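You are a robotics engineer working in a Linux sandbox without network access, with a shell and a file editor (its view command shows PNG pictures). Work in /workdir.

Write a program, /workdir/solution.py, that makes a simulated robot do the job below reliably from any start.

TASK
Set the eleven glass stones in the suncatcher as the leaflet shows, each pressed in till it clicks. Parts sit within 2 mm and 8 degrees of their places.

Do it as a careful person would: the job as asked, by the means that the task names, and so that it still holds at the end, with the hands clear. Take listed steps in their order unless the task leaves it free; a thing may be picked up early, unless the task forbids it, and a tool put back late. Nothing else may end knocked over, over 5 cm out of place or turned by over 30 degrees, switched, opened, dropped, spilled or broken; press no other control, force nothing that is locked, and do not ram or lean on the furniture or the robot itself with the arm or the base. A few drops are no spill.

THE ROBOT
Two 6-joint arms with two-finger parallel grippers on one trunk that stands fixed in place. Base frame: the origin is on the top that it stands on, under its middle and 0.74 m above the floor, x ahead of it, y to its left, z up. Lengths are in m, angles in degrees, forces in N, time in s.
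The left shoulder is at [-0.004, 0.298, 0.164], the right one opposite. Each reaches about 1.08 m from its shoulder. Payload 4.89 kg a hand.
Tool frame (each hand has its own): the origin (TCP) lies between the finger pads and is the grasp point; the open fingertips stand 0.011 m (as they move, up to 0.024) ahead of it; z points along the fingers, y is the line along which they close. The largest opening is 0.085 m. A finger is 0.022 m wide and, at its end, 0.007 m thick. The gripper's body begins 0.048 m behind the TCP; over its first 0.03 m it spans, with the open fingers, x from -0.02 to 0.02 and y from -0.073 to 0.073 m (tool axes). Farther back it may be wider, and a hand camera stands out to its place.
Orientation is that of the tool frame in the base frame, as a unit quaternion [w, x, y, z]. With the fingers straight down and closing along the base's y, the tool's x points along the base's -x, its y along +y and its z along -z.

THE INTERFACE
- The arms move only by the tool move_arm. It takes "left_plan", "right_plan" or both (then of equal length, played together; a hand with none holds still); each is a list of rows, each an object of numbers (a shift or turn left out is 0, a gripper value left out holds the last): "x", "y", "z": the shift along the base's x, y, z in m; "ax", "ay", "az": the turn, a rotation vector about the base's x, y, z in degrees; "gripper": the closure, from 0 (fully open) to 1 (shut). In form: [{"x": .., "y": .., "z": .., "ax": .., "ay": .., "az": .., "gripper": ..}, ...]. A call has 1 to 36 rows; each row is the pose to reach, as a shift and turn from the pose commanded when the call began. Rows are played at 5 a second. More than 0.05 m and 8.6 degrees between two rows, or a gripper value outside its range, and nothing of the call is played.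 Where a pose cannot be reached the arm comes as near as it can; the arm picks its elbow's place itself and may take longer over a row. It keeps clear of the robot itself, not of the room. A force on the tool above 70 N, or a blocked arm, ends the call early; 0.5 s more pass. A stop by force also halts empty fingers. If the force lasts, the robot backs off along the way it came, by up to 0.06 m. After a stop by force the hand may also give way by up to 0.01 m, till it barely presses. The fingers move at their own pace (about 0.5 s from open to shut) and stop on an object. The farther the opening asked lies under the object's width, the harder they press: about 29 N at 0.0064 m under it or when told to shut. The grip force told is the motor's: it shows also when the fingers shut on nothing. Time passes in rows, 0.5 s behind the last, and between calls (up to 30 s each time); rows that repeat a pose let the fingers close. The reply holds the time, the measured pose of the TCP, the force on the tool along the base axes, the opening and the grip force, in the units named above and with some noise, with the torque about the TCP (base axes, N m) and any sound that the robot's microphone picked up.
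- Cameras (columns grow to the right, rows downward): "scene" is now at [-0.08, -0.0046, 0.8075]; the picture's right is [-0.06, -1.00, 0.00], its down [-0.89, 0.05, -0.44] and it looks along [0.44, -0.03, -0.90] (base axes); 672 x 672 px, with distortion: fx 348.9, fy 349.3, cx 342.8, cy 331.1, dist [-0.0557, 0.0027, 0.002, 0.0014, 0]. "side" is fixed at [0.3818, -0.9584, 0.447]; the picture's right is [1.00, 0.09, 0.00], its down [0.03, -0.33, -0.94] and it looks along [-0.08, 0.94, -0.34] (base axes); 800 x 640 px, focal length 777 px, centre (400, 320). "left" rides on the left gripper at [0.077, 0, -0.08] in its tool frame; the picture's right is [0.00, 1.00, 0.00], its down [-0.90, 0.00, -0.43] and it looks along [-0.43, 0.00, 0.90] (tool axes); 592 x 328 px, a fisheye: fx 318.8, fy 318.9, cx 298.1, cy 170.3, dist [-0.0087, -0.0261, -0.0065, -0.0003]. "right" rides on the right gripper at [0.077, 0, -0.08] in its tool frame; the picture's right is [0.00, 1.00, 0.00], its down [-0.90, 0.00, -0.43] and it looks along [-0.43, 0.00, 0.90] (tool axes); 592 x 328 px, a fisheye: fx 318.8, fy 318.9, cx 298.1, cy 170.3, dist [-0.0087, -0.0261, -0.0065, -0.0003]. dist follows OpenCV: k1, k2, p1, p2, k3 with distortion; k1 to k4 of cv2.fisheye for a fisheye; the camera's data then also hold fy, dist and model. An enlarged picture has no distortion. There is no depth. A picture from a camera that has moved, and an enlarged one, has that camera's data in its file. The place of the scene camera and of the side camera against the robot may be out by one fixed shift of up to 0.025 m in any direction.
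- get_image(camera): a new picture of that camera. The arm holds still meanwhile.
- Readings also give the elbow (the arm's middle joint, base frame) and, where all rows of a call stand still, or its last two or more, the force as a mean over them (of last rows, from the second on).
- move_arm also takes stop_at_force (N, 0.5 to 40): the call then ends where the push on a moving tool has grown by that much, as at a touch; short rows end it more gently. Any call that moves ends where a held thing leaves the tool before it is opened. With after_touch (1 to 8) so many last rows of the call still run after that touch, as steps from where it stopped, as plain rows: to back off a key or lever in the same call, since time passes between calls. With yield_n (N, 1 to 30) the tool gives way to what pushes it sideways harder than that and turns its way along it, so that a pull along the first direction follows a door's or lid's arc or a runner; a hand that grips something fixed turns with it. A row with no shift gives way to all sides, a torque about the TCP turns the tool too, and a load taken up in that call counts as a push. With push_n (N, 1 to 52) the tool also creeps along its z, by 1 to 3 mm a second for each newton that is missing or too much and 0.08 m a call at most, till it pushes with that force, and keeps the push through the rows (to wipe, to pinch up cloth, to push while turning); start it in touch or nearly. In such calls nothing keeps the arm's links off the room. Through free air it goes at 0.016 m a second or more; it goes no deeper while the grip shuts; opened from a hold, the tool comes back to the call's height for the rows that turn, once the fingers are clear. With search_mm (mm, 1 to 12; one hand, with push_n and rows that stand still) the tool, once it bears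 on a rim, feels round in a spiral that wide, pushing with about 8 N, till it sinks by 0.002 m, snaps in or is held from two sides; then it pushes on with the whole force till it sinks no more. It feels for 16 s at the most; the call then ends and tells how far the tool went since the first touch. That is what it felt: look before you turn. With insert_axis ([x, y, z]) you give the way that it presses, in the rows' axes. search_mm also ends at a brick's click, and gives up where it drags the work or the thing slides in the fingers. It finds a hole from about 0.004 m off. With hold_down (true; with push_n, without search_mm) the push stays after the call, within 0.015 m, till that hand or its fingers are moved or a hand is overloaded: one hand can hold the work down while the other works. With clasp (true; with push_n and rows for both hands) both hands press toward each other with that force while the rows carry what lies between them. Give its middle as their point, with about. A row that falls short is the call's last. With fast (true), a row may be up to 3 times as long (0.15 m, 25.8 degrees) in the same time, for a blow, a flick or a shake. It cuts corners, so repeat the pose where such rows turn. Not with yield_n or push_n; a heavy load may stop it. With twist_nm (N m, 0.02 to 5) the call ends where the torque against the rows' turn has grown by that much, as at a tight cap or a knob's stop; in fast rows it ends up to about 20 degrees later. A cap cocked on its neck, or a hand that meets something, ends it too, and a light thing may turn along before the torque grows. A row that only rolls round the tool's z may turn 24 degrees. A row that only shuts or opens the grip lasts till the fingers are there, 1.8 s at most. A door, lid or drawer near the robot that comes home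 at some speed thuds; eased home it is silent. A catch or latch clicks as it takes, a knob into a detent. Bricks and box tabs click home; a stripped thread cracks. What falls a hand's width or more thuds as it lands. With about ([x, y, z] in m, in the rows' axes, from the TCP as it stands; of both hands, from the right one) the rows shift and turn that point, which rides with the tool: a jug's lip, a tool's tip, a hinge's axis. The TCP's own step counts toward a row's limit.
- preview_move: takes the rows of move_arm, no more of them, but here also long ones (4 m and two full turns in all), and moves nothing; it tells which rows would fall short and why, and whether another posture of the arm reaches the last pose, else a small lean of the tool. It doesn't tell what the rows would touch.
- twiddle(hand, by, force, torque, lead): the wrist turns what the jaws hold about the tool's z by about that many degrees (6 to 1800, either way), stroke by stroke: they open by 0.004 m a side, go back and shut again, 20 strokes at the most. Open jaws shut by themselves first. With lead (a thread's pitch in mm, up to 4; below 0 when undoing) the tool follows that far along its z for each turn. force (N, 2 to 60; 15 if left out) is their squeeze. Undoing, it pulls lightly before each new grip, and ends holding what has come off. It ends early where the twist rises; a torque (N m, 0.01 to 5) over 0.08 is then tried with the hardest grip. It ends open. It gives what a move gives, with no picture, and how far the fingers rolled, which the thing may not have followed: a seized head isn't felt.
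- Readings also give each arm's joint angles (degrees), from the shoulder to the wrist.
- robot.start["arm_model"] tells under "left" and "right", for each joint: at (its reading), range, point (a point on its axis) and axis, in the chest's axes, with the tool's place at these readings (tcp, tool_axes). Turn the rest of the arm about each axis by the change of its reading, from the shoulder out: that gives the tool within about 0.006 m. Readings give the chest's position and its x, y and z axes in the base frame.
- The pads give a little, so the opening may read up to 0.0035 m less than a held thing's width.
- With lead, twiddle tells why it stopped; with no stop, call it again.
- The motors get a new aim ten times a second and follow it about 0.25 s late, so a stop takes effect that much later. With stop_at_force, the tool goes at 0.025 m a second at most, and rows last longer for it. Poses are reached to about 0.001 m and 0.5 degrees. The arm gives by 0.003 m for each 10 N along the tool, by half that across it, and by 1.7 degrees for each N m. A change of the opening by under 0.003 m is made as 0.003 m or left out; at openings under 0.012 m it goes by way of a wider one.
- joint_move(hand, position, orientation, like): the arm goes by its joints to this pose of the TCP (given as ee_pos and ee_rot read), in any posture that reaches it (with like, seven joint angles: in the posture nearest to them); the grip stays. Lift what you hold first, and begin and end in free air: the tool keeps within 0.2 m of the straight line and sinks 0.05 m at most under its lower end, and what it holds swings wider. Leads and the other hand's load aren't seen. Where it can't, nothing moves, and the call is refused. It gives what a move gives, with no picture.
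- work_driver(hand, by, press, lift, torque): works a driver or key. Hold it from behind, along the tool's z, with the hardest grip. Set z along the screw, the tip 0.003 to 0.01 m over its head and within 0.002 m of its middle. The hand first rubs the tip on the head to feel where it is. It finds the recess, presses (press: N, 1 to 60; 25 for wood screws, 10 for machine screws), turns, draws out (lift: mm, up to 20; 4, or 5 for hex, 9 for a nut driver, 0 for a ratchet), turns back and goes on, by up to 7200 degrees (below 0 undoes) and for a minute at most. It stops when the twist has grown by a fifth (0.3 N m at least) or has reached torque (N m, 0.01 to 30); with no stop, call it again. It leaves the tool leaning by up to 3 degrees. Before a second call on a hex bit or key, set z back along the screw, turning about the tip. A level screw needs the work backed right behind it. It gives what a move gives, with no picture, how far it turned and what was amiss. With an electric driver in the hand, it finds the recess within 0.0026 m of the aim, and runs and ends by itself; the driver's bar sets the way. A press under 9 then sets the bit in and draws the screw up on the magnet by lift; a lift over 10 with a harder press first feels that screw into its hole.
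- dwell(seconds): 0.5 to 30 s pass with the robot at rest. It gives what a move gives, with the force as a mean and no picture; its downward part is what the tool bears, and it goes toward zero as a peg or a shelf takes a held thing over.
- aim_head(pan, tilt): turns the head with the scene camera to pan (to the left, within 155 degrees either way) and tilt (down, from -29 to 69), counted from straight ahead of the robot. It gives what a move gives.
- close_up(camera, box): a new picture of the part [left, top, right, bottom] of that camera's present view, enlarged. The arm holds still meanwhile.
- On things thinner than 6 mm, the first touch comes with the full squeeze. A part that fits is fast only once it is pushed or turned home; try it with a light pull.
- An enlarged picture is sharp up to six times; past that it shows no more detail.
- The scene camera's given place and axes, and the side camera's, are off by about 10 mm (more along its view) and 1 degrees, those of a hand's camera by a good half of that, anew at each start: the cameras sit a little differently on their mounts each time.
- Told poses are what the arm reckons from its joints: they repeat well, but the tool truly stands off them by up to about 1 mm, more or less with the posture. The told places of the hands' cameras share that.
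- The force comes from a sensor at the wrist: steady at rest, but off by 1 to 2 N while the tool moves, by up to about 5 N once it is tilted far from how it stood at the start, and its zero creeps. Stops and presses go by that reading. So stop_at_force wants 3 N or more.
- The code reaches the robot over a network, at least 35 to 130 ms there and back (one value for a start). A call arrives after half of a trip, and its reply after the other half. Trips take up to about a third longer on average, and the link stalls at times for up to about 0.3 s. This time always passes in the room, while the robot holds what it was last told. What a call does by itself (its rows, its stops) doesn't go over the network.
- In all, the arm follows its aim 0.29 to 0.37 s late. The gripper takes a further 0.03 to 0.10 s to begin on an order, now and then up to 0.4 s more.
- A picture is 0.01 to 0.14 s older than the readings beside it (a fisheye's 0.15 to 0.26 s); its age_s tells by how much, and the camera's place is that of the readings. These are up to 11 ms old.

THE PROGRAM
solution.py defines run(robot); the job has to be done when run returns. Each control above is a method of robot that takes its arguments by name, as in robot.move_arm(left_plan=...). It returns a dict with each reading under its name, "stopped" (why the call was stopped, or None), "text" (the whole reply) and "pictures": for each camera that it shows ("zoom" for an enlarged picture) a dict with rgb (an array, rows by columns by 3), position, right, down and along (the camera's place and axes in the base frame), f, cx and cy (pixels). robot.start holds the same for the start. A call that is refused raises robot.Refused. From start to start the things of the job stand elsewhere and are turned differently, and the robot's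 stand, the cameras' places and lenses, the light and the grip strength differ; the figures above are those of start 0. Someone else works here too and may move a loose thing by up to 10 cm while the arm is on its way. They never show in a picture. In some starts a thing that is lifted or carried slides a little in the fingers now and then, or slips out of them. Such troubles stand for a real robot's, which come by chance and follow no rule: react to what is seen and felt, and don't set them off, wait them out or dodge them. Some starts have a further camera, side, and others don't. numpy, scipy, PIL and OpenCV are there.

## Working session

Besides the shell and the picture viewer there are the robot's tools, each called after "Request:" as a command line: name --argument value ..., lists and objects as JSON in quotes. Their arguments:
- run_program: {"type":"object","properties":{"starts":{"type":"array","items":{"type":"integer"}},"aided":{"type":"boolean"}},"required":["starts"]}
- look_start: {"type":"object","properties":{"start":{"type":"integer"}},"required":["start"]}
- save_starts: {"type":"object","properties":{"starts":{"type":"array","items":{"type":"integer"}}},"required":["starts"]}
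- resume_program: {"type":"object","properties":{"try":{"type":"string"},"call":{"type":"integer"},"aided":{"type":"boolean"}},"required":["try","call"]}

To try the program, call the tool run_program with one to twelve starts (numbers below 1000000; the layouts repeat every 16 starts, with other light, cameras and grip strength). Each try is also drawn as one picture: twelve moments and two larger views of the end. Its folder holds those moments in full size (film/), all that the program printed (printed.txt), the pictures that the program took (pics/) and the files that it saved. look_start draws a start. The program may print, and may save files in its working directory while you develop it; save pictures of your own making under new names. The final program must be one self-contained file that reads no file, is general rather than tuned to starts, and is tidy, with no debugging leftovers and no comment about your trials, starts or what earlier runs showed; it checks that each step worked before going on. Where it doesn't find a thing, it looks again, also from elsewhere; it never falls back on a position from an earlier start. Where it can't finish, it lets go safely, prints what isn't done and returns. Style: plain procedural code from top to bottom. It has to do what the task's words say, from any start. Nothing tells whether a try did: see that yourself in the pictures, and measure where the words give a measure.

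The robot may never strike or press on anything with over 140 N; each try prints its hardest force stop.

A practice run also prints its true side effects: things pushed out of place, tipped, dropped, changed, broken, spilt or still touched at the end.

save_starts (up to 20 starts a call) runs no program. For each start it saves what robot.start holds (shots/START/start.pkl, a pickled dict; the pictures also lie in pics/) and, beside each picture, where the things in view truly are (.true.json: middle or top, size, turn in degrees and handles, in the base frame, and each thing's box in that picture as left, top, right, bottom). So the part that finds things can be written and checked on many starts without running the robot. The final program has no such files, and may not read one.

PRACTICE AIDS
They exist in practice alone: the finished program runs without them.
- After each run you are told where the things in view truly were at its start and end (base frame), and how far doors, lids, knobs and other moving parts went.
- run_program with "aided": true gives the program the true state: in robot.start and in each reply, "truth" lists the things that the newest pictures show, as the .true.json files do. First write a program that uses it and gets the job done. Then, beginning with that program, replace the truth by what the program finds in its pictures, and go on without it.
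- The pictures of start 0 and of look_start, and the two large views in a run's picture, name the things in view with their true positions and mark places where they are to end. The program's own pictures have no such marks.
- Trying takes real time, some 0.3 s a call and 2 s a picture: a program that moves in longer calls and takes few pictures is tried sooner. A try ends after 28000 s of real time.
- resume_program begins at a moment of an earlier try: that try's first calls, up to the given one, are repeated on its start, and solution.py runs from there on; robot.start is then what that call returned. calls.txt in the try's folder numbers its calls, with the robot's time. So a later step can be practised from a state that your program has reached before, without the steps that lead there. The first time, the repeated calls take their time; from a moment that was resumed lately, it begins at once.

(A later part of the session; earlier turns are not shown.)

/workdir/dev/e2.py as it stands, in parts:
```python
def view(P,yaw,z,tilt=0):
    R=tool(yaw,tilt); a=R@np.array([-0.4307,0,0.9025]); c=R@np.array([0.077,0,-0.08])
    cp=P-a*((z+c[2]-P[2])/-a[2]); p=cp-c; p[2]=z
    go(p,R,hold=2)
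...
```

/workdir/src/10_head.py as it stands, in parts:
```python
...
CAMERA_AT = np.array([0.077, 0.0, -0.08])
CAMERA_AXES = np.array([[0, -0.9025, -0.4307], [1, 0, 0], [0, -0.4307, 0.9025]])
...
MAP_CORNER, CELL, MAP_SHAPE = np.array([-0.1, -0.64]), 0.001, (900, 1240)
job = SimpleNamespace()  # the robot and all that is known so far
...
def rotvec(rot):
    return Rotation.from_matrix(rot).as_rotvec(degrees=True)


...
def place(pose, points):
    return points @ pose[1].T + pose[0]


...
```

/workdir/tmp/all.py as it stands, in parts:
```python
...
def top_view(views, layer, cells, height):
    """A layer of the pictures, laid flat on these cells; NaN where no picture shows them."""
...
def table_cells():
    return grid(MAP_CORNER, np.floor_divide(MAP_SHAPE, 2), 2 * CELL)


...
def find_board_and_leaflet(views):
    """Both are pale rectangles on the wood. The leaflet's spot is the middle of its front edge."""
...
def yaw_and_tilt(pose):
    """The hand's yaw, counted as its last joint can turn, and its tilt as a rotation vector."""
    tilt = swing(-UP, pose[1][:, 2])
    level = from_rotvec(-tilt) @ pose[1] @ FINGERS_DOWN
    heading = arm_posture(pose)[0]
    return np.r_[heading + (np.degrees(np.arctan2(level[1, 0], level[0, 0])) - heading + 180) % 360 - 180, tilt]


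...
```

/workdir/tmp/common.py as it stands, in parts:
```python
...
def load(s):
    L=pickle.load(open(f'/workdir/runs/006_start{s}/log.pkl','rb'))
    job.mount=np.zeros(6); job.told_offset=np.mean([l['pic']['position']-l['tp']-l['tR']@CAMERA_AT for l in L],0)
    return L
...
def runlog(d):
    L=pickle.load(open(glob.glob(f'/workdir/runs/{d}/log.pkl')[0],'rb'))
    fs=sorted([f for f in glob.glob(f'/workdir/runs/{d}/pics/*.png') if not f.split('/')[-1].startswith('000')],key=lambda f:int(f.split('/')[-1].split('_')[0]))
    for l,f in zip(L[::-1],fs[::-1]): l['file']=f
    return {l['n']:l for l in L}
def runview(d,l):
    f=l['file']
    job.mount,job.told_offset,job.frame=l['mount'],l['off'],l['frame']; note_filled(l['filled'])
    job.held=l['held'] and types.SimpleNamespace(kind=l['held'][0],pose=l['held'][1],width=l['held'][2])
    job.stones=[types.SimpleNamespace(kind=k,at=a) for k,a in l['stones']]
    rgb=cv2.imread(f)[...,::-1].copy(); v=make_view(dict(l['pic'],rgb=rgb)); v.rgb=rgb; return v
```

```bash
cd /workdir; head -c 9000 runs/019_start109/trace.txt; echo ------; cut -c1-330 runs/019_start111/trace.txt | head -30
```

```text
[32] mount [ -5.65  -1.91 -14.25  -0.41  -0.57  -0.01] frame [286.7  173.01   0.03  25.5 ] stones 11
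[32] FILL 0 t 47.5
[39] LOOK large [ 282.87 -122.79   15.96] tilt 0.0 yaw 19.1 ev 0.94 low 8.0 n 128 misfit 0.06 | true err [-0.13  2.21 -0.04] tilt 0 yaw 177.0
[41]   plan [ 0.   0.  20.5] pitch 0.0 rx 0.0 tips 5.0 w 50.4 open 39 yaw,tilt [60.  0.  0. -0.]
[45]   settle err [0.18 0.36 0.9 ] [0.1  0.06 0.24]
[47]   grasp [ 0.31 -0.   20.7 ] pitch 0.0 rx 0.0 tips 5.2 w 29.9
[49]   held  [ 3.88  0.22 20.58] pitch -0.7 rx -0.1 tips 5.0 w 29.9 True [(64, 1.06), (64, 0.31), (64, 0.15)] | true err [-0.34  1.65  0.24] tilt 1 yaw 177.0 inhand [ 5.1 -0.9 20.8]
[52]   frame moved [-0.05  0.14 -0.1   0.02] share 0.66
[52]   held  [ 3.77  0.24 20.56] pitch -0.7 rx -0.1 tips 5.0 w 29.9 True [(64, 0.34), (64, 0.34), (64, 0.32)] | true err [-0.89  2.57 -0.  ] tilt 1 yaw -177.0 inhand [ 5.8 -1.6 20.5]
[55]   settle err [ 0.24  0.51 -0.63] [-0.32  0.11  0.34]
[56]    stopped: stopped in row 10 (left hand): the force on the tool changed by as much as was asked; the commanded pose now l [] F [0.1, -0.4, 0.3] w 0.0299 pos [288.7 175.5  33.6]
[56]   back 2.09
[59]   frame moved [-0.22  0.25  0.11 -0.01] share 0.65
[59]   held  [-0.8   0.28 22.79] pitch -3.8 rx -0.1 tips 6.5 w 29.9 True [(64, 0.54), (64, 0.49), (64, 0.36)] | true err [ 0.86  6.56 -2.39] tilt 11 yaw -177.0 inhand [ 5.5 -1.6 20.3]
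[62]   settle err [-0.34 -0.09  0.18] [ 0.24  0.14 -0.09]
[63]    stopped: stopped in row 12 (left hand): the force on the tool changed by as much as was asked; the commanded pose now l ['heard: snap'] F [0.2, 0.2, 2.5] w 0.0297 pos [286.1 171.6  31.3]
[63]   release at [286.58 173.9    8.62] tilt 0.6 yaw 25.3
[65] FILL 1 t 98.3
[72] LOOK oval [351.74 -37.81  15.89] tilt 0.0 yaw -13.1 ev 0.90 low 7.9 n 128 misfit 0.06 | true err [-0.26  2.19 -0.11] tilt 0 yaw -13.0
[74]   plan [ 0.    0.   20.99] pitch 0.0 rx 0.0 tips 5.0 w 56.4 open 31 yaw,tilt [-13.  -0.   0.   0.]
[78]   settle err [-0.01 -0.68  0.31] [-0.23  0.03  0.26]
[80]   grasp [ 0.32 -0.   21.9 ] pitch 0.0 rx 0.0 tips 5.9 w 22.1
[82]   held  [ 1.14  0.25 23.25] pitch 1.8 rx -0.1 tips 6.9 w 22.1 True [(64, 0.21), (64, 0.14), (64, 0.1)] | true err [ 1.    1.57 -1.36] tilt 1 yaw -13.0 inhand [ 1.8 -1.5 21.9]
[85]   frame moved [-0.76 -0.22 -0.08  0.1 ] share 0.76
[85]   held  [ 1.21  0.3  23.2 ] pitch 1.8 rx -0.1 tips 6.8 w 22.1 True [(64, 0.15), (64, 0.13), (64, 0.11)] | true err [ 0.01  2.59 -1.12] tilt 2 yaw 26.0 inhand [ 2.4 -2.  22.1]
[88]   settle err [-0.81  0.24 -0.11] [-0.14 -0.4  -0.11]
[89]    stopped: stopped in row 11 (left hand): the force on the tool changed by as much as was asked; the commanded pose now l [] F [-0.2, -1.0, 1.3] w 0.0221 pos [326.5 191.9  34.9]
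[89]   back 0.78
[89]   release at [324.88 191.12  11.74] tilt 0.7 yaw 25.4
[98] LOOK oval [325.99 193.61  13.18] tilt 6.9 yaw 24.2 ev 0.88 low 3.2 n 128 misfit 0.11 | true err [-1.01  1.61  0.18] tilt 6 yaw 25.0
[100]   plan [ 0.    0.   20.99] pitch 0.0 rx 0.0 tips 5.0 w 56.4 open 31 yaw,tilt [24.  3. -6.  0.]
[104]   settle err [ 0.16  0.46 -0.45] [0.14 0.11 0.14]
[106]   grasp [-0.73 -0.   20.71] pitch 0.0 rx 0.0 tips 4.7 w 22.8
[108]   held  [ 2.93  0.21 17.97] pitch -0.5 rx -0.1 tips 1.9 w 22.8 True [(64, 0.51), (64, 0.34), (64, 0.23)] | true err [-1.52  1.9   1.29] tilt 13 yaw 24.0 inhand [ 2.5 -2.2 19.3]
[111]    stopped: stopped in row 12 (left hand): the force on the tool changed by as much as was asked; the commanded pose now l [] F [-0.1, -0.3, 1.3] w 0.0228 pos [ 254.7 -126.2   36.9]
[112]   release at [ 251.66 -127.25   19.96] tilt 1.1 yaw 28.9
[114]   put down [ 251.66 -127.25   16.  ] [30.  0.  1. -0.]
[121] LOOK oval [ 254.42 -124.34   16.11] tilt 0.0 yaw 29.7 ev 0.92 low 8.1 n 128 misfit 0.06 | true err [-0.58  1.66  0.11] tilt 0 yaw 30.0
[123]   plan [ 0.    0.   20.99] pitch 0.0 rx 0.0 tips 5.0 w 56.4 open 31 yaw,tilt [30. -0.  0.  0.]
[127]   settle err [-0.54 -0.46  0.07] [-0.25  0.05 -0.15]
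[129]   grasp [-0.02 -0.   20.77] pitch 0.0 rx 0.0 tips 4.8 w 22.1
[131]   held  [ 3.11  0.2  20.5 ] pitch -0.9 rx -0.0 tips 4.4 w 22.1 True [(64, 0.8), (64, 0.19), (64, 0.1)] | true err [-1.12  2.08  1.33] tilt 0 yaw 30.0 inhand [ 3.2 -2.2 21.8]
[134]   frame moved [-0.44  0.95  0.09  0.4 ] share 0.74
[134]   held  [ 3.18  0.2  20.48] pitch -0.9 rx -0.0 tips 4.4 w 22.1 True [(64, 0.11), (64, 0.1), (64, 0.1)] | true err [-1.02  1.82  1.1 ] tilt 1 yaw 26.0 inhand [ 3.1 -1.9 21.6]
[137]   settle err [-0.24 -0.17  0.13] [-0.11  0.29  0.23]
[138]    stopped: stopped in row 10 (left hand): the force on the tool changed by as much as was asked; the commanded pose now l [] F [-0.5, -0.1, 1.9] w 0.0221 pos [327.  192.7  34.4]
[138]   back 2.84
[141]   frame moved [ 0.24  0.2  -0.13  0.09] share 0.75
[141]   held  [ 3.68  0.24 19.31] pitch 2.3 rx -0.0 tips 2.7 w 22.1 True [(64, 0.37), (64, 0.13), (64, 0.12)] | true err [-1.2   1.55  1.98] tilt 7 yaw 26.0 inhand [ 3.3 -1.7 21.3]
[144]    stopped: stopped in row 11 (left hand): the force on the tool changed by as much as was asked; the commanded pose now l [] F [0.2, 0.1, 1.0] w 0.0221 pos [ 255.1 -125.2   38.8]
[145]   release at [ 251.91 -126.93   20.51] tilt 2.1 yaw 29.7
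[147]   put down [ 251.91 -126.93   16.  ] [30. -0.  0.  0.]
[154] LOOK oval [ 254.63 -123.54   16.14] tilt 0.0 yaw -150.2 ev 0.88 low 8.1 n 128 misfit 0.07 | true err [-0.37  2.46  0.14] tilt 0 yaw 30.0
[156]   plan [ 0.    0.   20.99] pitch 0.0 rx 0.0 tips 5.0 w 56.4 open 31 yaw,tilt [30.  0.  0. -0.]
[160]   settle err [ 0.57  0.49 -0.92] [-0.27 -0.31 -0.09]
[162]   grasp [ 0.29  0.   20.48] pitch 0.0 rx 0.0 tips 4.5 w 22.1
[164]   held  [ 3.47  0.2  20.28] pitch -1.0 rx -0.0 tips 4.2 w 22.1 True [(64, 0.86), (64, 0.2), (64, 0.09)] | true err [-0.79  2.49  0.6 ] tilt 1 yaw 30.0 inhand [ 4.  -2.3 20.9]
[167]   frame moved [-0.12  0.14  0.01 -0.  ] share 0.75
[167]   held  [ 3.53  0.23 20.25] pitch -1.0 rx -0.0 tips 4.1 w 22.1 True [(64, 0.1), (64, 0.1), (64, 0.1)] | true err [-0.63  2.2   0.92] tilt 1 yaw 27.0 inhand [ 4.  -2.  21.2]
[170]   settle err [-0.01 -0.38 -0.14] [ 0.32 -0.18  0.19]
[171]    stopped: stopped in row 10 (left hand): the force on the tool changed by as much as was asked; the commanded pose now l [] F [0.0, -1.7, 3.3] w 0.0221 pos [326.5 193.9  34. ]
[171]   back 2.77
[174]   frame moved [0.16 0.49 0.12 0.32] share 0.74
[174]   held  [ 4.16  0.22 19.03] pitch 2.8 rx -0.0 tips 2.3 w 22.1 True [(64, 0.43), (64, 0.13), (64, 0.12)] | true err [-1.16  1.11  2.34] tilt 7 yaw 26.0 inhand [ 3.6 -1.3 21.4]
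[177]    stopped: stopped in row 11 (left hand): the force on the tool changed by as much as was asked; the commanded pose now l [] F [0.0, -0.1, 0.9] w 0.0221 pos [ 256.  -125.2   38.6]
[178]   release at [ 252.36 -126.93   20.54] tilt 3.2 yaw -150.0
[180]   put down [ 252.36 -126.93   16.  ] [30.  0. -0.  0.]
[187] LOOK oval [ 255.55 -123.55   15.82] tilt 0.0 yaw -150.0 ev 0.89 low 7.8 n 128 misfit 0.10 | true err [-0.45  2.45 -0.18] tilt 0 yaw 30.0
[189]   plan [ 0.    0.   20.99] pitch 0.0 rx 0.0 tips 5.0 w 56.4 open 31 yaw,tilt [-150.    0.    0.   -0.]
[193]   settle err [-0.47  0.89 -0.06] [ 0.17 -0.19  0.11]
[195]   grasp [-0.1   0.   21.43] pitch 0.0 rx 0.0 tips 5.4 w 22.1
[197]   held  [ 0.65  0.26 21.61] pitch 0.0 rx -0.0 tips 5.6 w 22.1 True [(64, 0.16), (64, 0.11), (64, 0.11)] | true err [-0.94  1.41  0.47] tilt 1 yaw 31.0 inhand [ 0.8  2.  22.1]
[200]   frame moved [-0.25  0.19 -0.    0.02] share 0.74
[200]   held  [ 0.82  0.33 21.58] pitch 0.0 rx -0.0 tips 5.6 w 22.1 True [(64, 0.14), (64, 0.12), (64, 0.11)] | true err [-0.79  2.03  0.3 ] tilt 1 yaw -153.0 inhand [ 1.  -1.8 21.9]
[203]   settle err [-0.25 -0.07 -0.03] [-0.35  0.03 -0.19]
[204]    stopped: stopped in row 10 (left hand): the force on the tool changed by as much as was asked; the commanded pose now l [] F [0.1, -1.6, 2.8] w 0.0221 pos [325.  194.2  34.9]
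[204]   back 2.27
[207]   frame moved [-0.05  0.3  -0.16  0.15] share 0.75
[207]   held  [ 1.45  0.32 20.12] pitch 3.8 rx -0.0 tips 3.3 w 22.1 True [(64, 0.45), (64, 0.14), (64, 0.12)] | true err [-1.43  2.27  1.78] tilt 7 yaw -152.0 inhand [ 1.2 -2.4 21.9]
[210]   settle err [0.08 0.08 0.04] [ 0.11 -0.17  0.19]
[211]    stopped: stopped in row 9 (left hand): the force on the tool changed by as much as was asked; the commanded pose now li [] F [-0.2, -0.8, 3.0] w 0.0221 pos [327.3 194.9  34.8]
[211]   back 3.93
[214]   frame moved [-0.25  0.06  0.36  0.05] share 0.77
[214]   held  [ 1.67  0.33 19.5 ] pitch 5.8 rx -0.0 tips 2.2 w 22.1 True [(64, 0.21), (64, 0.11), (64, 0.11)] | true err [-1.75  1.97  2.11] tilt 7 yaw -153.0 inhand [ 0.8 -2.2 21.5]
[217]    stopped: stopped in row 11 (left hand): the force on the tool changed by as much as was asked; the commanded pose now l [] F [-0.2, -0.3, 0.9] w 0.0221 pos [ 254.4 -125.7   39.2]
[218]   release at [ 251.12 -126.84   20.64] tilt 0.5 yaw 30.9
[220]   put down [ 251.12 -126.84   16.  ] [30. -3.  5.  0.]
[227] LOOK oval------
[32] mount [-1.62  0.72  4.82  0.28  0.36 -0.53] frame [372.79 170.44   0.05   7.58] stones 24
[32] FILL 0 t 48.4
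[33] SETBACK no room to look at the large stone [('next_step', 1461), ('fill', 1374), ('examine', 1047)]
[49]   frame moved [ 0.67 -1.4   0.14 -0.04] share 0.64
[49]   frame moved [ 0. -0. -0. -0.] share 0.64
[49]   check frame [372.67 170.6    0.14   7.55] []
[49] survey frame [372.67 170.6    0.14   7.55] stones [('o', [255, -59]), ('o', [283, -236]), ('o', [255, -139]), ('s', [559, 141]), ('o', [569, 1]), ('o', [579, 117]), ('s', [582, 84]), ('o', [570, -30]), ('o', [588, 144]), ('s', [608, 171]), ('l', [599, -20]), ('l', [612, 132]), ('o', [615, 94]), ('o', [610, 6]), ('o', [611, 
[49] FILL 0 t 74.9
[50] SETBACK no room to look at the large stone [('next_step', 1461), ('fill', 1374), ('examine', 1047)]
[65]   frame moved [ 0.55  0.51  0.07 -0.04] share 0.66
[65]   frame moved [0. 0. 0. 0.] share 0.66
[65]   check frame [372.55 170.51   0.07   7.51] []
[65] survey frame [372.55 170.51   0.07   7.51] stones [('o', [285, -238]), ('o', [256, -141]), ('o', [257, -61]), ('s', [556, 138]), ('o', [571, 111]), ('s', [575, 78]), ('o', [579, 152]), ('l', [588, -11]), ('o', [596, 17]), ('l', [598, 124]), ('s', [595, 182]), ('o', [600, 87]), ('o', [615, 158]), ('o', [620, -11]), ('o', [60
[65] FILL 0 t 99.9
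[66] SETBACK no room to look at the large stone [('next_step', 1461), ('fill', 1374), ('examine', 1047)]
[81]   frame moved [0.88 0.53 0.26 0.  ] share 0.65
[81]   frame moved [-0.  0.  0.  0.] share 0.65
[81]   check frame [372.88 170.53   0.26   7.51] []
[81] survey frame [372.88 170.53   0.26   7.51] stones [('o', [283, -236]), ('o', [255, -140]), ('o', [255, -59]), ('s', [556, 137]), ('o', [574, 109]), ('s', [577, 88]), ('o', [583, 148]), ('s', [599, 176]), ('o', [602, 13]), ('l', [603, 119]), ('o', [566, -4]), ('o', [606, 81]), ('o', [622, 150]), ('s', [627, 240]), ('s', [636
[81] FILL 0 t 122.9
[82] SETBACK no room to look at the large stone [('next_step', 1461), ('fill', 1374), ('examine', 1047)]
[97]   frame moved [ 0.87  0.33  0.23 -0.01] share 0.64
[97]   frame moved [ 0. -0. -0. -0.] share 0.64
[97]   check frame [372.87 170.33   0.23   7.5 ] []
[97] survey frame [372.87 170.33   0.23   7.5 ] stones [('o', [255, -59]), ('o', [283, -236]), ('o', [255, -140]), ('s', [560, 141]), ('o', [569, 2]), ('o', [578, 117]), ('s', [583, 84]), ('o', [570, -30]), ('o', [588, 158]), ('s', [608, 171]), ('l', [598, -19]), ('o', [614, 95]), ('l', [612, 133]), ('o', [610, 25]), ('o', [610,
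[97] FILL 0 t 145.1
[98] SETBACK no room to look at the large stone [('next_step', 1461), ('fill', 1374), ('examine', 1047)]
[113]   frame moved [0.89 0.25 0.23 0.02] share 0.65
[113]   frame moved [ 0. -0. -0.  0.] share 0.65
[113]   check frame [372.89 170.25   0.23   7.52] []
```

```bash
cd /workdir/tmp && cat > t30.py <<'E'
from common import *
L=runlog('019_start109')
for n,l in L.items():
    if n>215: break
    h=l['hand']
    st=[t for t in (l['truth'] or []) if 'stone' in t['name']]
    near=min(st,key=lambda t:np.linalg.norm(np.array(t['centre'])-h[0])) if st else None
    fr=[t for t in (l['truth'] or []) if 'frame' in t['name']]
    job.aim={'left':h}
    print(n,'hand',h[0]*1000,yaw_and_tilt(h).round(),'off',(np.array(l['pic']['position'])-place(h,CAMERA_AT))*1000, near and (np.array(near['centre'])*1000,near['yaw'],near['tilt']), fr and (np.array(fr[0]['centre'])*1000, fr[0]['yaw']))
E
python3 t30.py
```

```text
6 hand [300.3 239.7 320. ] [-90.  -0.  -0.   0.] off [-0.178 -0.738 -3.973] (array([352., -40.,  16.]), -13.0, 0) (array([286., 179.,   3.]), 8.0)
8 hand [299.8  99.8 320.6] [-90.   0.  -0.   0.] off [ 0.044 -0.699 -4.299] (array([352., -40.,  16.]), -13.0, 0) (array([286., 179.,   3.]), 8.0)
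10 hand [299.7 -40.4 320. ] [-90.   0.  -0.   0.] off [ 0.018 -0.7   -4.1  ] (array([352., -40.,  16.]), -13.0, 0) (array([286., 179.,   3.]), 8.0)
12 hand [ 299.7 -180.3  320.3] [-90.   0.  -0.   0.] off [-0.082 -0.6   -4.4  ] (array([ 307., -181.,   16.]), 50.0, 0) (array([286., 179.,   3.]), 8.0)
14 hand [ 299.7 -299.7  319.7] [-90.   0.  -0.   0.] off [ 0.018 -0.4   -3.8  ] (array([ 273., -254.,   16.]), 118.0, 0) (array([286., 179.,   3.]), 8.0)
17 hand [295.8 169.6 299.9] [-90.   0.  -0.   0.] off [ 0.444 -0.799 -4.399] (array([352., -40.,  16.]), -13.0, 0) (array([286., 179.,   3.]), 8.0)
20 hand [296.  169.5 129.8] [-90.   0.  -0.   0.] off [ 0.018 -0.8   -3.9  ] (array([352., -40.,  16.]), -13.0, 0) (array([286., 179.,   3.]), 8.0)
23 hand [296.  169.2 109.6] [-170.    0.    0.   -0.] off [-2.033  1.147 -3.559] (array([352., -40.,  16.]), -13.0, 0) (array([286., 179.,   3.]), 8.0)
26 hand [296.3 169.9  90.2] [-80.  22.   4.  -0.] off [ 0.033  0.883 -4.501] (array([352., -40.,  16.]), -13.0, 0) (array([286., 179.,   3.]), 8.0)
29 hand [296.  169.8 110.1] [10. -0.  0.  0.] off [ 1.967  1.32  -4.206] (array([352., -40.,  16.]), -13.0, 0) (array([286., 179.,   3.]), 8.0)
32 hand [296.3 169.8  59.9] [-30.   0.  -0.   0.] off [ 1.562  0.192 -3.939] (array([352., -40.,  16.]), -13.0, 0) (array([286., 179.,   3.]), 8.0)
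36 hand [240.6 -99.8  73.7] [-30.   0.   0.  -0.] off [ 1.484  0.447 -3.888] (array([251., -60.,  16.]), -142.0, 0) (array([286., 179.,   3.]), 8.0)
39 hand [ 257.9 -161.5   74. ] [60.  0.  0. -0.] off [ 1.036  2.89  -3.946] (array([ 283., -125.,   16.]), 177.0, 0) (array([286., 179.,   3.]), 8.0)
43 hand [ 282.7 -123.4   66.4] [60.  0.  0. -0.] off [ 1.116  3.051 -4.023] (array([ 283., -125.,   16.]), 177.0, 0) (array([286., 179.,   3.]), 8.0)
49 hand [ 282.8 -122.5   71.8] [60. -0.  0.  0.] off [ 1.045  2.837 -4.152] (array([ 282., -124.,   51.]), 177.0, 1) (array([286., 179.,   3.]), 8.0)
52 hand [287.8 175.9  61.5] [66.  1. -0.  0.] off [ 0.871  3.122 -3.996] (array([288., 174.,  41.]), -177.0, 1) (array([286., 179.,   3.]), 8.0)
59 hand [288.2 177.5  61.3] [66.  1.  0. -0.] off [ 0.532  3.158 -4.175] (array([288., 176.,  41.]), -177.0, 11) (array([286., 179.,   3.]), 8.0)
69 hand [326.9 -75.4  74. ] [60. -0. -0.  0.] off [ 1.115  2.793 -4.02 ] (array([352., -40.,  16.]), -13.0, 0) (array([285., 179.,   3.]), 8.0)
72 hand [311.  -14.8  74. ] [-29.  -0.  -0.   0.] off [ 1.893  0.256 -4.032] (array([352., -40.,  16.]), -13.0, 0) (array([285., 179.,   3.]), 8.0)
76 hand [350.9 -38.2  66.2] [-13.  -0.   0.   0.] off [ 1.934  1.148 -3.865] (array([352., -40.,  16.]), -13.0, 0) (array([285., 179.,   3.]), 8.0)
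82 hand [351.7 -37.4  72.9] [-13.   0.  -0.   0.] off [ 2.305  0.783 -4.134] (array([352., -37.,  51.]), -13.0, 1) (array([285., 179.,   3.]), 8.0)
85 hand [325.9 191.7  64.1] [26. -1.  2.  0.] off [ 1.975  1.821 -4.197] (array([326., 191.,  42.]), 26.0, 2) (array([285., 179.,   3.]), 8.0)
95 hand [284.8 170.3  68.1] [30.  0.  1. -0.] off [ 1.497  2.306 -4.218] (array([286., 172.,  11.]), -175.0, 0) (array([285., 180.,   3.]), 8.0)
98 hand [301.4 231.9  68.7] [-60.   0.  -0.   0.] off [ 0.84  -0.602 -4.153] (array([327., 192.,  13.]), 25.0, 6) (array([285., 180.,   3.]), 8.0)
102 hand [320.6 191.7  63.6] [24.  3. -6.  0.] off [ 2.177  2.265 -3.662] (array([327., 192.,  13.]), 25.0, 6) (array([285., 180.,   3.]), 8.0)
108 hand [323.  192.7  69.4] [24.  3. -6.  0.] off [ 2.377  2.565 -3.962] (array([326., 194.,  50.]), 24.0, 13) (array([284., 180.,   3.]), 8.0)
118 hand [ 212.5 -149.1   74.2] [30.  0. -0.  0.] off [ 1.915  2.109 -4.011] (array([ 223., -189.,   16.]), -177.0, 0) (array([284., 180.,   3.]), 8.0)
121 hand [229.5 -88.3  73.8] [-60.  -0.  -0.   0.] off [ 0.673 -0.672 -3.732] (array([251., -60.,  16.]), -142.0, 0) (array([284., 180.,   3.]), 8.0)
125 hand [ 254.3 -123.8   67.3] [30.  0. -0.  0.] off [ 1.741  1.789 -3.822] (array([ 255., -126.,   16.]), 30.0, 0) (array([284., 180.,   3.]), 8.0)
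131 hand [ 253.8 -124.4   71.8] [30. -0.  0.  0.] off [ 1.814  2.019 -4.227] (array([ 254., -125.,   50.]), 30.0, 0) (array([284., 180.,   3.]), 8.0)
134 hand [326.8 193.1  61.5] [26.  1. -1.  0.] off [ 1.701  1.886 -4.025] (array([327., 193.,  40.]), 26.0, 1) (array([284., 180.,   3.]), 8.0)
141 hand [326.1 195.1  61.3] [26.  0. -1.  0.] off [ 2.023  1.993 -3.972] (array([326., 195.,  40.]), 26.0, 7) (array([285., 180.,   3.]), 8.0)
151 hand [ 212.2 -149.6   74.1] [30.  0. -0.  0.] off [ 1.902  2.125 -4.03 ] (array([ 223., -189.,   16.]), -177.0, 0) (array([285., 180.,   3.]), 8.0)
154 hand [229.1 -88.3  73.8] [-60.   0.  -0.   0.] off [ 1.114 -0.653 -4.043] (array([251., -60.,  16.]), -142.0, 0) (array([285., 180.,   3.]), 8.0)
158 hand [ 254.1 -123.8   67.3] [30.  0.  0. -0.] off [ 1.697  2.426 -3.98 ] (array([ 255., -126.,   16.]), 30.0, 0) (array([285., 180.,   3.]), 8.0)
164 hand [ 254.7 -122.9   71.9] [30. -0. -0.  0.] off [ 1.545  2.318 -4.118] (array([ 254., -124.,   51.]), 30.0, 1) (array([285., 180.,   3.]), 8.0)
167 hand [326.6 194.6  61.1] [26.  1. -1.  0.] off [ 1.653  2.099 -3.925] (array([326., 194.,  40.]), 27.0, 1) (array([285., 180.,   3.]), 8.0)
174 hand [327.3 194.8  61.2] [26.  1. -1.  0.] off [ 2.013  2.105 -3.843] (array([327., 195.,  40.]), 26.0, 7) (array([284., 181.,   3.]), 9.0)
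184 hand [ 213.4 -149.4   73.8] [30. -0.  0.  0.] off [ 2.055  2.039 -4.145] (array([ 223., -189.,   16.]), -177.0, 0) (array([284., 181.,   3.]), 9.0)
187 hand [229.7 -88.1  74.1] [-60.   0.   0.  -0.] off [ 0.942 -0.364 -4.231] (array([251., -60.,  16.]), -142.0, 0) (array([284., 181.,   3.]), 9.0)
191 hand [ 255.7 -124.1   66.8] [-150.    0.   -0.    0.] off [-1.43   0.189 -4.037] (array([ 256., -126.,   16.]), 30.0, 0) (array([284., 181.,   3.]), 9.0)
197 hand [ 255.  -122.8   71.8] [-150.    0.   -0.    0.] off [-1.8    0.197 -3.688] (array([ 255., -123.,   50.]), 31.0, 1) (array([284., 181.,   3.]), 9.0)
200 hand [324.2 194.3  63. ] [26.  0. -0.  0.] off [ 1.986  2.134 -4.115] (array([326., 195.,  41.]), -153.0, 1) (array([284., 181.,   3.]), 9.0)
207 hand [324.4 194.8  62.1] [26.  0.  0. -0.] off [ 1.758  2.179 -4.277] (array([326., 195.,  40.]), -152.0, 7) (array([284., 181.,   3.]), 9.0)
214 hand [325.5 196.1  60.2] [25. -2.  4.  0.] off [ 1.547  2.086 -3.994] (array([326., 196.,  39.]), -153.0, 7) (array([284., 181.,   3.]), 9.0)
```

```bash
cd /workdir/tmp && cat > t31.py <<'E'
from common import *
import os
for d in sorted(glob.glob('/workdir/runs/01[4-9]_start*/log.pkl')):
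    L=pickle.load(open(d,'rb'))
    A=[];b=[];rv=[]
    for l in L:
        p,R=l['hand']; pic=l['pic']
        A.append(np.c_[np.eye(3),R]); b.append(np.array(pic['position'])-place(l['hand'],CAMERA_AT))
        ax=Rotation.from_matrix(np.c_[pic['right'],pic['down'],pic['along']]).as_matrix()
        rv.append(rotvec(R.T@ax@Rotation.from_matrix(CAMERA_AXES).as_matrix().T))
    A=np.vstack(A);b=np.concatenate(b)*1000
    x=np.linalg.lstsq(A,b,rcond=None)[0]; r=(A@x-b).reshape(-1,3)
    print(d.split('/')[3],len(L),'c',x[:3].round(2),'d',x[3:].round(2),'res',r.std(0).round(2),'rot',np.mean(rv,0).round(2),np.std(rv,0).round(2),'mount',L[-1]['mount'].round(1), 'f',L[0]['pic']['f'])
E
python3 t31.py
```

```text
014_start14 72 c [0.94 0.14 0.19] d [-0.05  0.02  0.29] res [0.17 0.19 0.18] rot [0.01 0.04 0.04] [0.06 0.05 0.04] mount [ 3.7  3.3 -1.1  0.5 -0.3  0. ] f 318.8
014_start17 71 c [ 0.18 -0.98  0.1 ] d [-0.07  0.03  0.19] res [0.16 0.18 0.18] rot [ 0.02  0.06 -0.01] [0.09 0.08 0.05] mount [ 2.8 -4.6 -4.2  0.  -0.1 -0.1] f 318.8
014_start19 69 c [-0.31  1.19  0.38] d [-0.09  0.02  0.45] res [0.17 0.18 0.17] rot [-0.    0.03 -0.05] [0.05 0.05 0.05] mount [-3.5  0.9 -4.8  0.1 -1.   0.1] f 318.8
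014_start20 73 c [-0.66 -1.31  0.23] d [-0.05 -0.07  0.32] res [0.15 0.16 0.15] rot [-0.02  0.01 -0.09] [0.06 0.06 0.04] mount [-6.8  4.4  2.3  0.3 -0.3 -0.1] f 318.8
014_start21 78 c [-0.85 -0.56  0.27] d [-0.04  0.02  0.34] res [0.19 0.18 0.16] rot [0.01 0.02 0.01] [0.05 0.05 0.04] mount [-0.5 -0.8  6.7 -0.4 -0.  -0.2] f 318.8
014_start22 75 c [ 0.69 -0.82 -0.41] d [-0.02 -0.01 -0.3 ] res [0.19 0.15 0.18] rot [-0.03 -0.02 -0.01] [0.07 0.06 0.06] mount [ 6.4 -5.6 -5.8  0.3  0.3 -0.1] f 318.8
014_start24 78 c [ 0.56 -0.88 -0.2 ] d [-0.1   0.   -0.11] res [0.19 0.19 0.15] rot [0.03 0.02 0.06] [0.05 0.06 0.05] mount [-1.1  4.6  0.   0.6 -0.4 -0. ] f 318.8
014_start25 71 c [-0.05  1.19 -0.11] d [-0.07  0.    0.  ] res [0.17 0.16 0.17] rot [-0.01  0.01  0.05] [0.05 0.07 0.05] mount [ 2.7 -2.1 -3.7 -0.1 -0.3  0.6] f 318.8
014_start26 71 c [ 0.64  1.23 -0.11] d [-0.09 -0.01 -0.03] res [0.16 0.14 0.15] rot [-0.   -0.   -0.08] [0.06 0.06 0.05] mount [-2.7 -3.3  5.3 -0.2  0.4  0.1] f 318.8
014_start28 78 c [-0.86 -1.25  0.07] d [-0.05  0.01  0.18] res [0.16 0.18 0.13] rot [0.03 0.02 0.03] [0.08 0.07 0.05] mount [ 1.6  2.6  8.5  0.8 -0.4  0.6] f 318.8
014_start29 97 c [-1.43 -0.46 -0.14] d [-0.05  0.03 -0.03] res [0.16 0.16 0.15] rot [0.03 0.01 0.08] [0.06 0.06 0.05] mount [ 4.3 -0.2 10.5  0.3 -0.1 -0.1] f 318.8
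014_start31 82 c [-1.37 -0.37 -0.18] d [-0.08 -0.02 -0.09] res [0.15 0.18 0.15] rot [-0.    0.   -0.02] [0.06 0.07 0.05] mount [ 0.9 -3.4  0.2 -0.6  0.8  0.3] f 318.8
016_start32 105 c [ 1.36  0.37 -0.15] d [-0.07  0.01 -0.06] res [0.18 0.16 0.16] rot [ 0.01  0.01 -0.01] [0.06 0.06 0.04] mount [ 3.3  5.8 -2.9 -0.   0.9 -0. ] f 318.8
016_start33 123 c [-0.4 -1.4 -0.7] d [-0.09 -0.03 -0.61] res [0.19 0.17 0.18] rot [-0.    0.04  0.08] [0.06 0.06 0.05] mount [5.6 3.7 0.8 0.2 0.1 0.1] f 318.8
016_start34 159 c [-0.89  0.92  0.01] d [-0.06 -0.    0.1 ] res [0.16 0.18 0.16] rot [-0.    0.    0.06] [0.07 0.07 0.05] mount [ 2.7  3.4  1.  -0.  -0.1  0.4] f 318.8
016_start37 123 c [ 1.04 -0.92  0.3 ] d [-0.07  0.    0.4 ] res [0.2  0.17 0.18] rot [ 0.    0.04 -0.08] [0.04 0.04 0.05] mount [ 1.2 -0.4  9.7  0.5 -0.4  0.1] f 318.8
016_start38 75 c [-0.69 -0.97  0.55] d [-0.05 -0.01  0.61] res [0.14 0.18 0.15] rot [ 0.02  0.02 -0.01] [0.05 0.05 0.04] mount [-4.   4.4 -2.2 -0.3  0.3  0.2] f 318.8
016_start39 100 c [-0.23 -1.45  0.02] d [-0.04 -0.02  0.12] res [0.18 0.15 0.15] rot [ 0.01  0.03 -0.04] [0.08 0.09 0.05] mount [ 6.7 -2.7  4.5  0.3  0.5  0.4] f 318.8
016_start43 115 c [-0.61  0.91  0.03] d [-0.04  0.01  0.11] res [0.16 0.18 0.17] rot [0.01 0.04 0.  ] [0.06 0.06 0.04] mount [ 1.6 -3.1 -8.8 -0.6 -0.1  0.1] f 318.8
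016_start44 105 c [-0.89  0.45 -0.24] d [-0.07 -0.   -0.15] res [0.18 0.15 0.15] rot [ 0.    0.01 -0.03] [0.05 0.06 0.04] mount [-0.7 -0.6  2.   0.4  0.3 -0.8] f 318.8
019_start109 214 c [-0.01  1.23  0.05] d [-2.01 -0.03  4.08] res [0.17 0.16 0.17] rot [-0.01  0.01 -0.01] [0.05 0.05 0.05] mount [ -5.6  -1.9 -14.2  -0.4  -0.6  -0. ] f 318.8
019_start111 65 c [0.88 0.52 0.55] d [-0.11  0.    0.62] res [0.17 0.15 0.16] rot [ 0.02  0.01 -0.05] [0.05 0.06 0.04] mount [-1.6  0.7  4.8  0.3  0.4 -0.5] f 318.8
```

```bash
cd /workdir/tmp && cat > t32.py <<'E'
from common import *
L=runlog('019_start111')
ls=list(L.values())
views=[runview(None,l) for l in ls[:5]]
job.mount=ls[-1]['mount']; job.told_offset=ls[-1]['off']
print(find_board_and_leaflet(views), job.leaflet, job.board)
cells=table_cells()
rgb=np.dstack([top_view(views,lambda v:v.rgb[...,c].astype(np.float32),cells,0.004) for c in range(3)])
warmth = top_view(views, lambda view: view.logs[..., 0] - view.logs[..., 2], cells, 0.004)
gold = top_view(views, lambda view: view.gold, cells, 0.004)
wood = np.median(warmth[(warmth > 0.25) & (np.abs(gold) < 0.25)]); print('wood',wood)
pale = np.nan_to_num(np.clip(1 - warmth / wood, 0, 1), nan=0.3).astype(np.float32)
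im=np.hstack([np.nan_to_num(rgb)[::-1,::-1,::-1], np.dstack([pale*255]*3)[::-1,::-1]]).astype(np.uint8)
cv2.imwrite('v.png',im)
for p in [(0.55,0.1),(0.56,0.25),(0.5,0.1),(0.45,0.3),(0.37,-0.12),(0.2,0.0)]:
    i=np.round((np.array(p)-MAP_CORNER)/0.002).astype(int); print(p,warmth[i[0]-2:i[0]+3,i[1]-2:i[1]+3].mean(), rgb[i[0],i[1]])
E
python3 t32.py; cat t25.py
```

```text
(np.float32(0.4343542), np.float32(0.6385099)) [ 0.306 -0.232  9.   ] [ 0.368 -0.14   0.   ]
wood 0.30537775
(0.55, 0.1) 0.032684512 [159.557 155.124 155.124]
(0.56, 0.25) 0.27270806 [108.159  69.386  79.725]
(0.5, 0.1) 0.1881026 [189.2   170.847 155.97 ]
(0.45, 0.3) 0.17008348 [157.968 143.009 132.707]
(0.37, -0.12) -0.0727334 [215.688 222.715 231.752]
(0.2, 0.0) 0.26088324 [208.864 187.292 159.64 ]
from common import *
d='014_start28'; L=runlog(d); ls=list(L.values())
vs=[runview(d,l) for l in ls[:5]]; runview(d,L[329])
print(find_board_and_leaflet(vs), job.leaflet); map_ground(vs)
pose=np.array([0.2203,-0.1448,0.0319]),Rotation.from_quat([-0.001,0.906,0,-0.424]).as_matrix()
h,r,s,hs=arm_posture(pose); print(h,r,s,hs)
print(intrusion(shifted(pose,0.005*UP),job.ground,0.024,0.003))
for c in hs:
    x,y=in_axes_of(job.leaflet,c[None,:2]); print(x,y,c[2],'dist to face',(c[2]-x*0.265/0.193)*np.cos(np.arctan(0.265/0.193)))
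```

View /workdir/tmp/v.png

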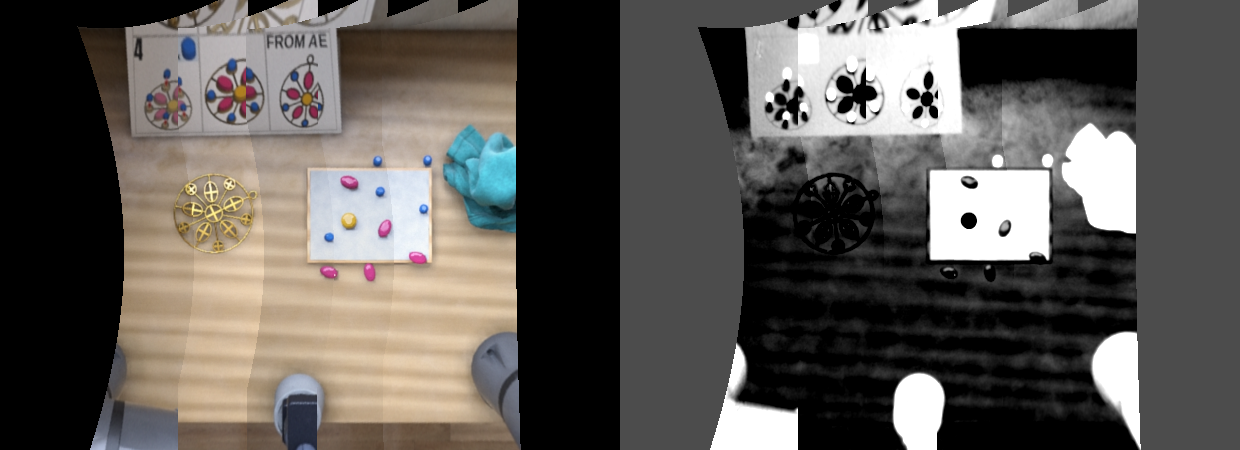

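```bash
cd /workdir/tmp && ls ../runs | tr '\n' ' '; ls ../shots 2>/dev/null | tr '\n' ' '; nproc; cat ed.py; cat ../runs/018_start100/calls.txt | head -20
```

```text
002_start0 003_start0 004_start0 005_start0 006_start1 006_start11 006_start12 006_start14 006_start2 006_start3 006_start4 006_start6 006_start7 006_start9 007_start3 008_start1 009_start0 009_start11 009_start2 009_start3 010_start14 010_start3 010_start4 010_start7 011_start4 012_start4 013_start4 014_start14 014_start17 014_start19 014_start20 014_start21 014_start22 014_start24 014_start25 014_start26 014_start28 014_start29 014_start31 015_start28 016_start32 016_start33 016_start34 016_start37 016_start38 016_start39 016_start43 016_start44 017_start31 018_start100 018_start101 018_start102 018_start103 018_start104 018_start105 018_start106 018_start107 018_start108 018_start109 018_start110 018_start111 019_start109 019_start111 0 1 10 11 12 13 14 15 2 3 4 5 6 7 8 9 2
def sub(f,a,b):
    import glob
    f=glob.glob('/workdir/src/%s*'%f)[0] if '/' not in f else f
    s=open(f).read(); assert s.count(a)==1,(f,a,s.count(a)); open(f,'w').write(s.replace(a,b))
def cut(f,a,b,new):
    import glob
    f=glob.glob('/workdir/src/%s*'%f)[0] if '/' not in f else f
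    s=open(f).read(); assert s.count(a)==1,(f,a,s.count(a)); i=s.index(a); j=s.index(b,i+1) if b else len(s); open(f,'w').write(s[:i]+new+s[j:])
1 2.1 s move_arm
2 4.2 s move_arm
3 11.8 s move_arm
4 12.9 s move_arm
5 16.4 s move_arm
6 16.5 s get_image
7 18.4 s move_arm
8 18.5 s get_image
9 20.4 s move_arm
10 20.5 s get_image
11 22.4 s move_arm
12 22.5 s get_image
13 24.4 s move_arm
14 24.5 s get_image
15 26.2 s preview_move
16 29.7 s move_arm
17 29.8 s close_up
18 29.9 s preview_move
19 32.1 s move_arm
20 32.1 s close_up
```

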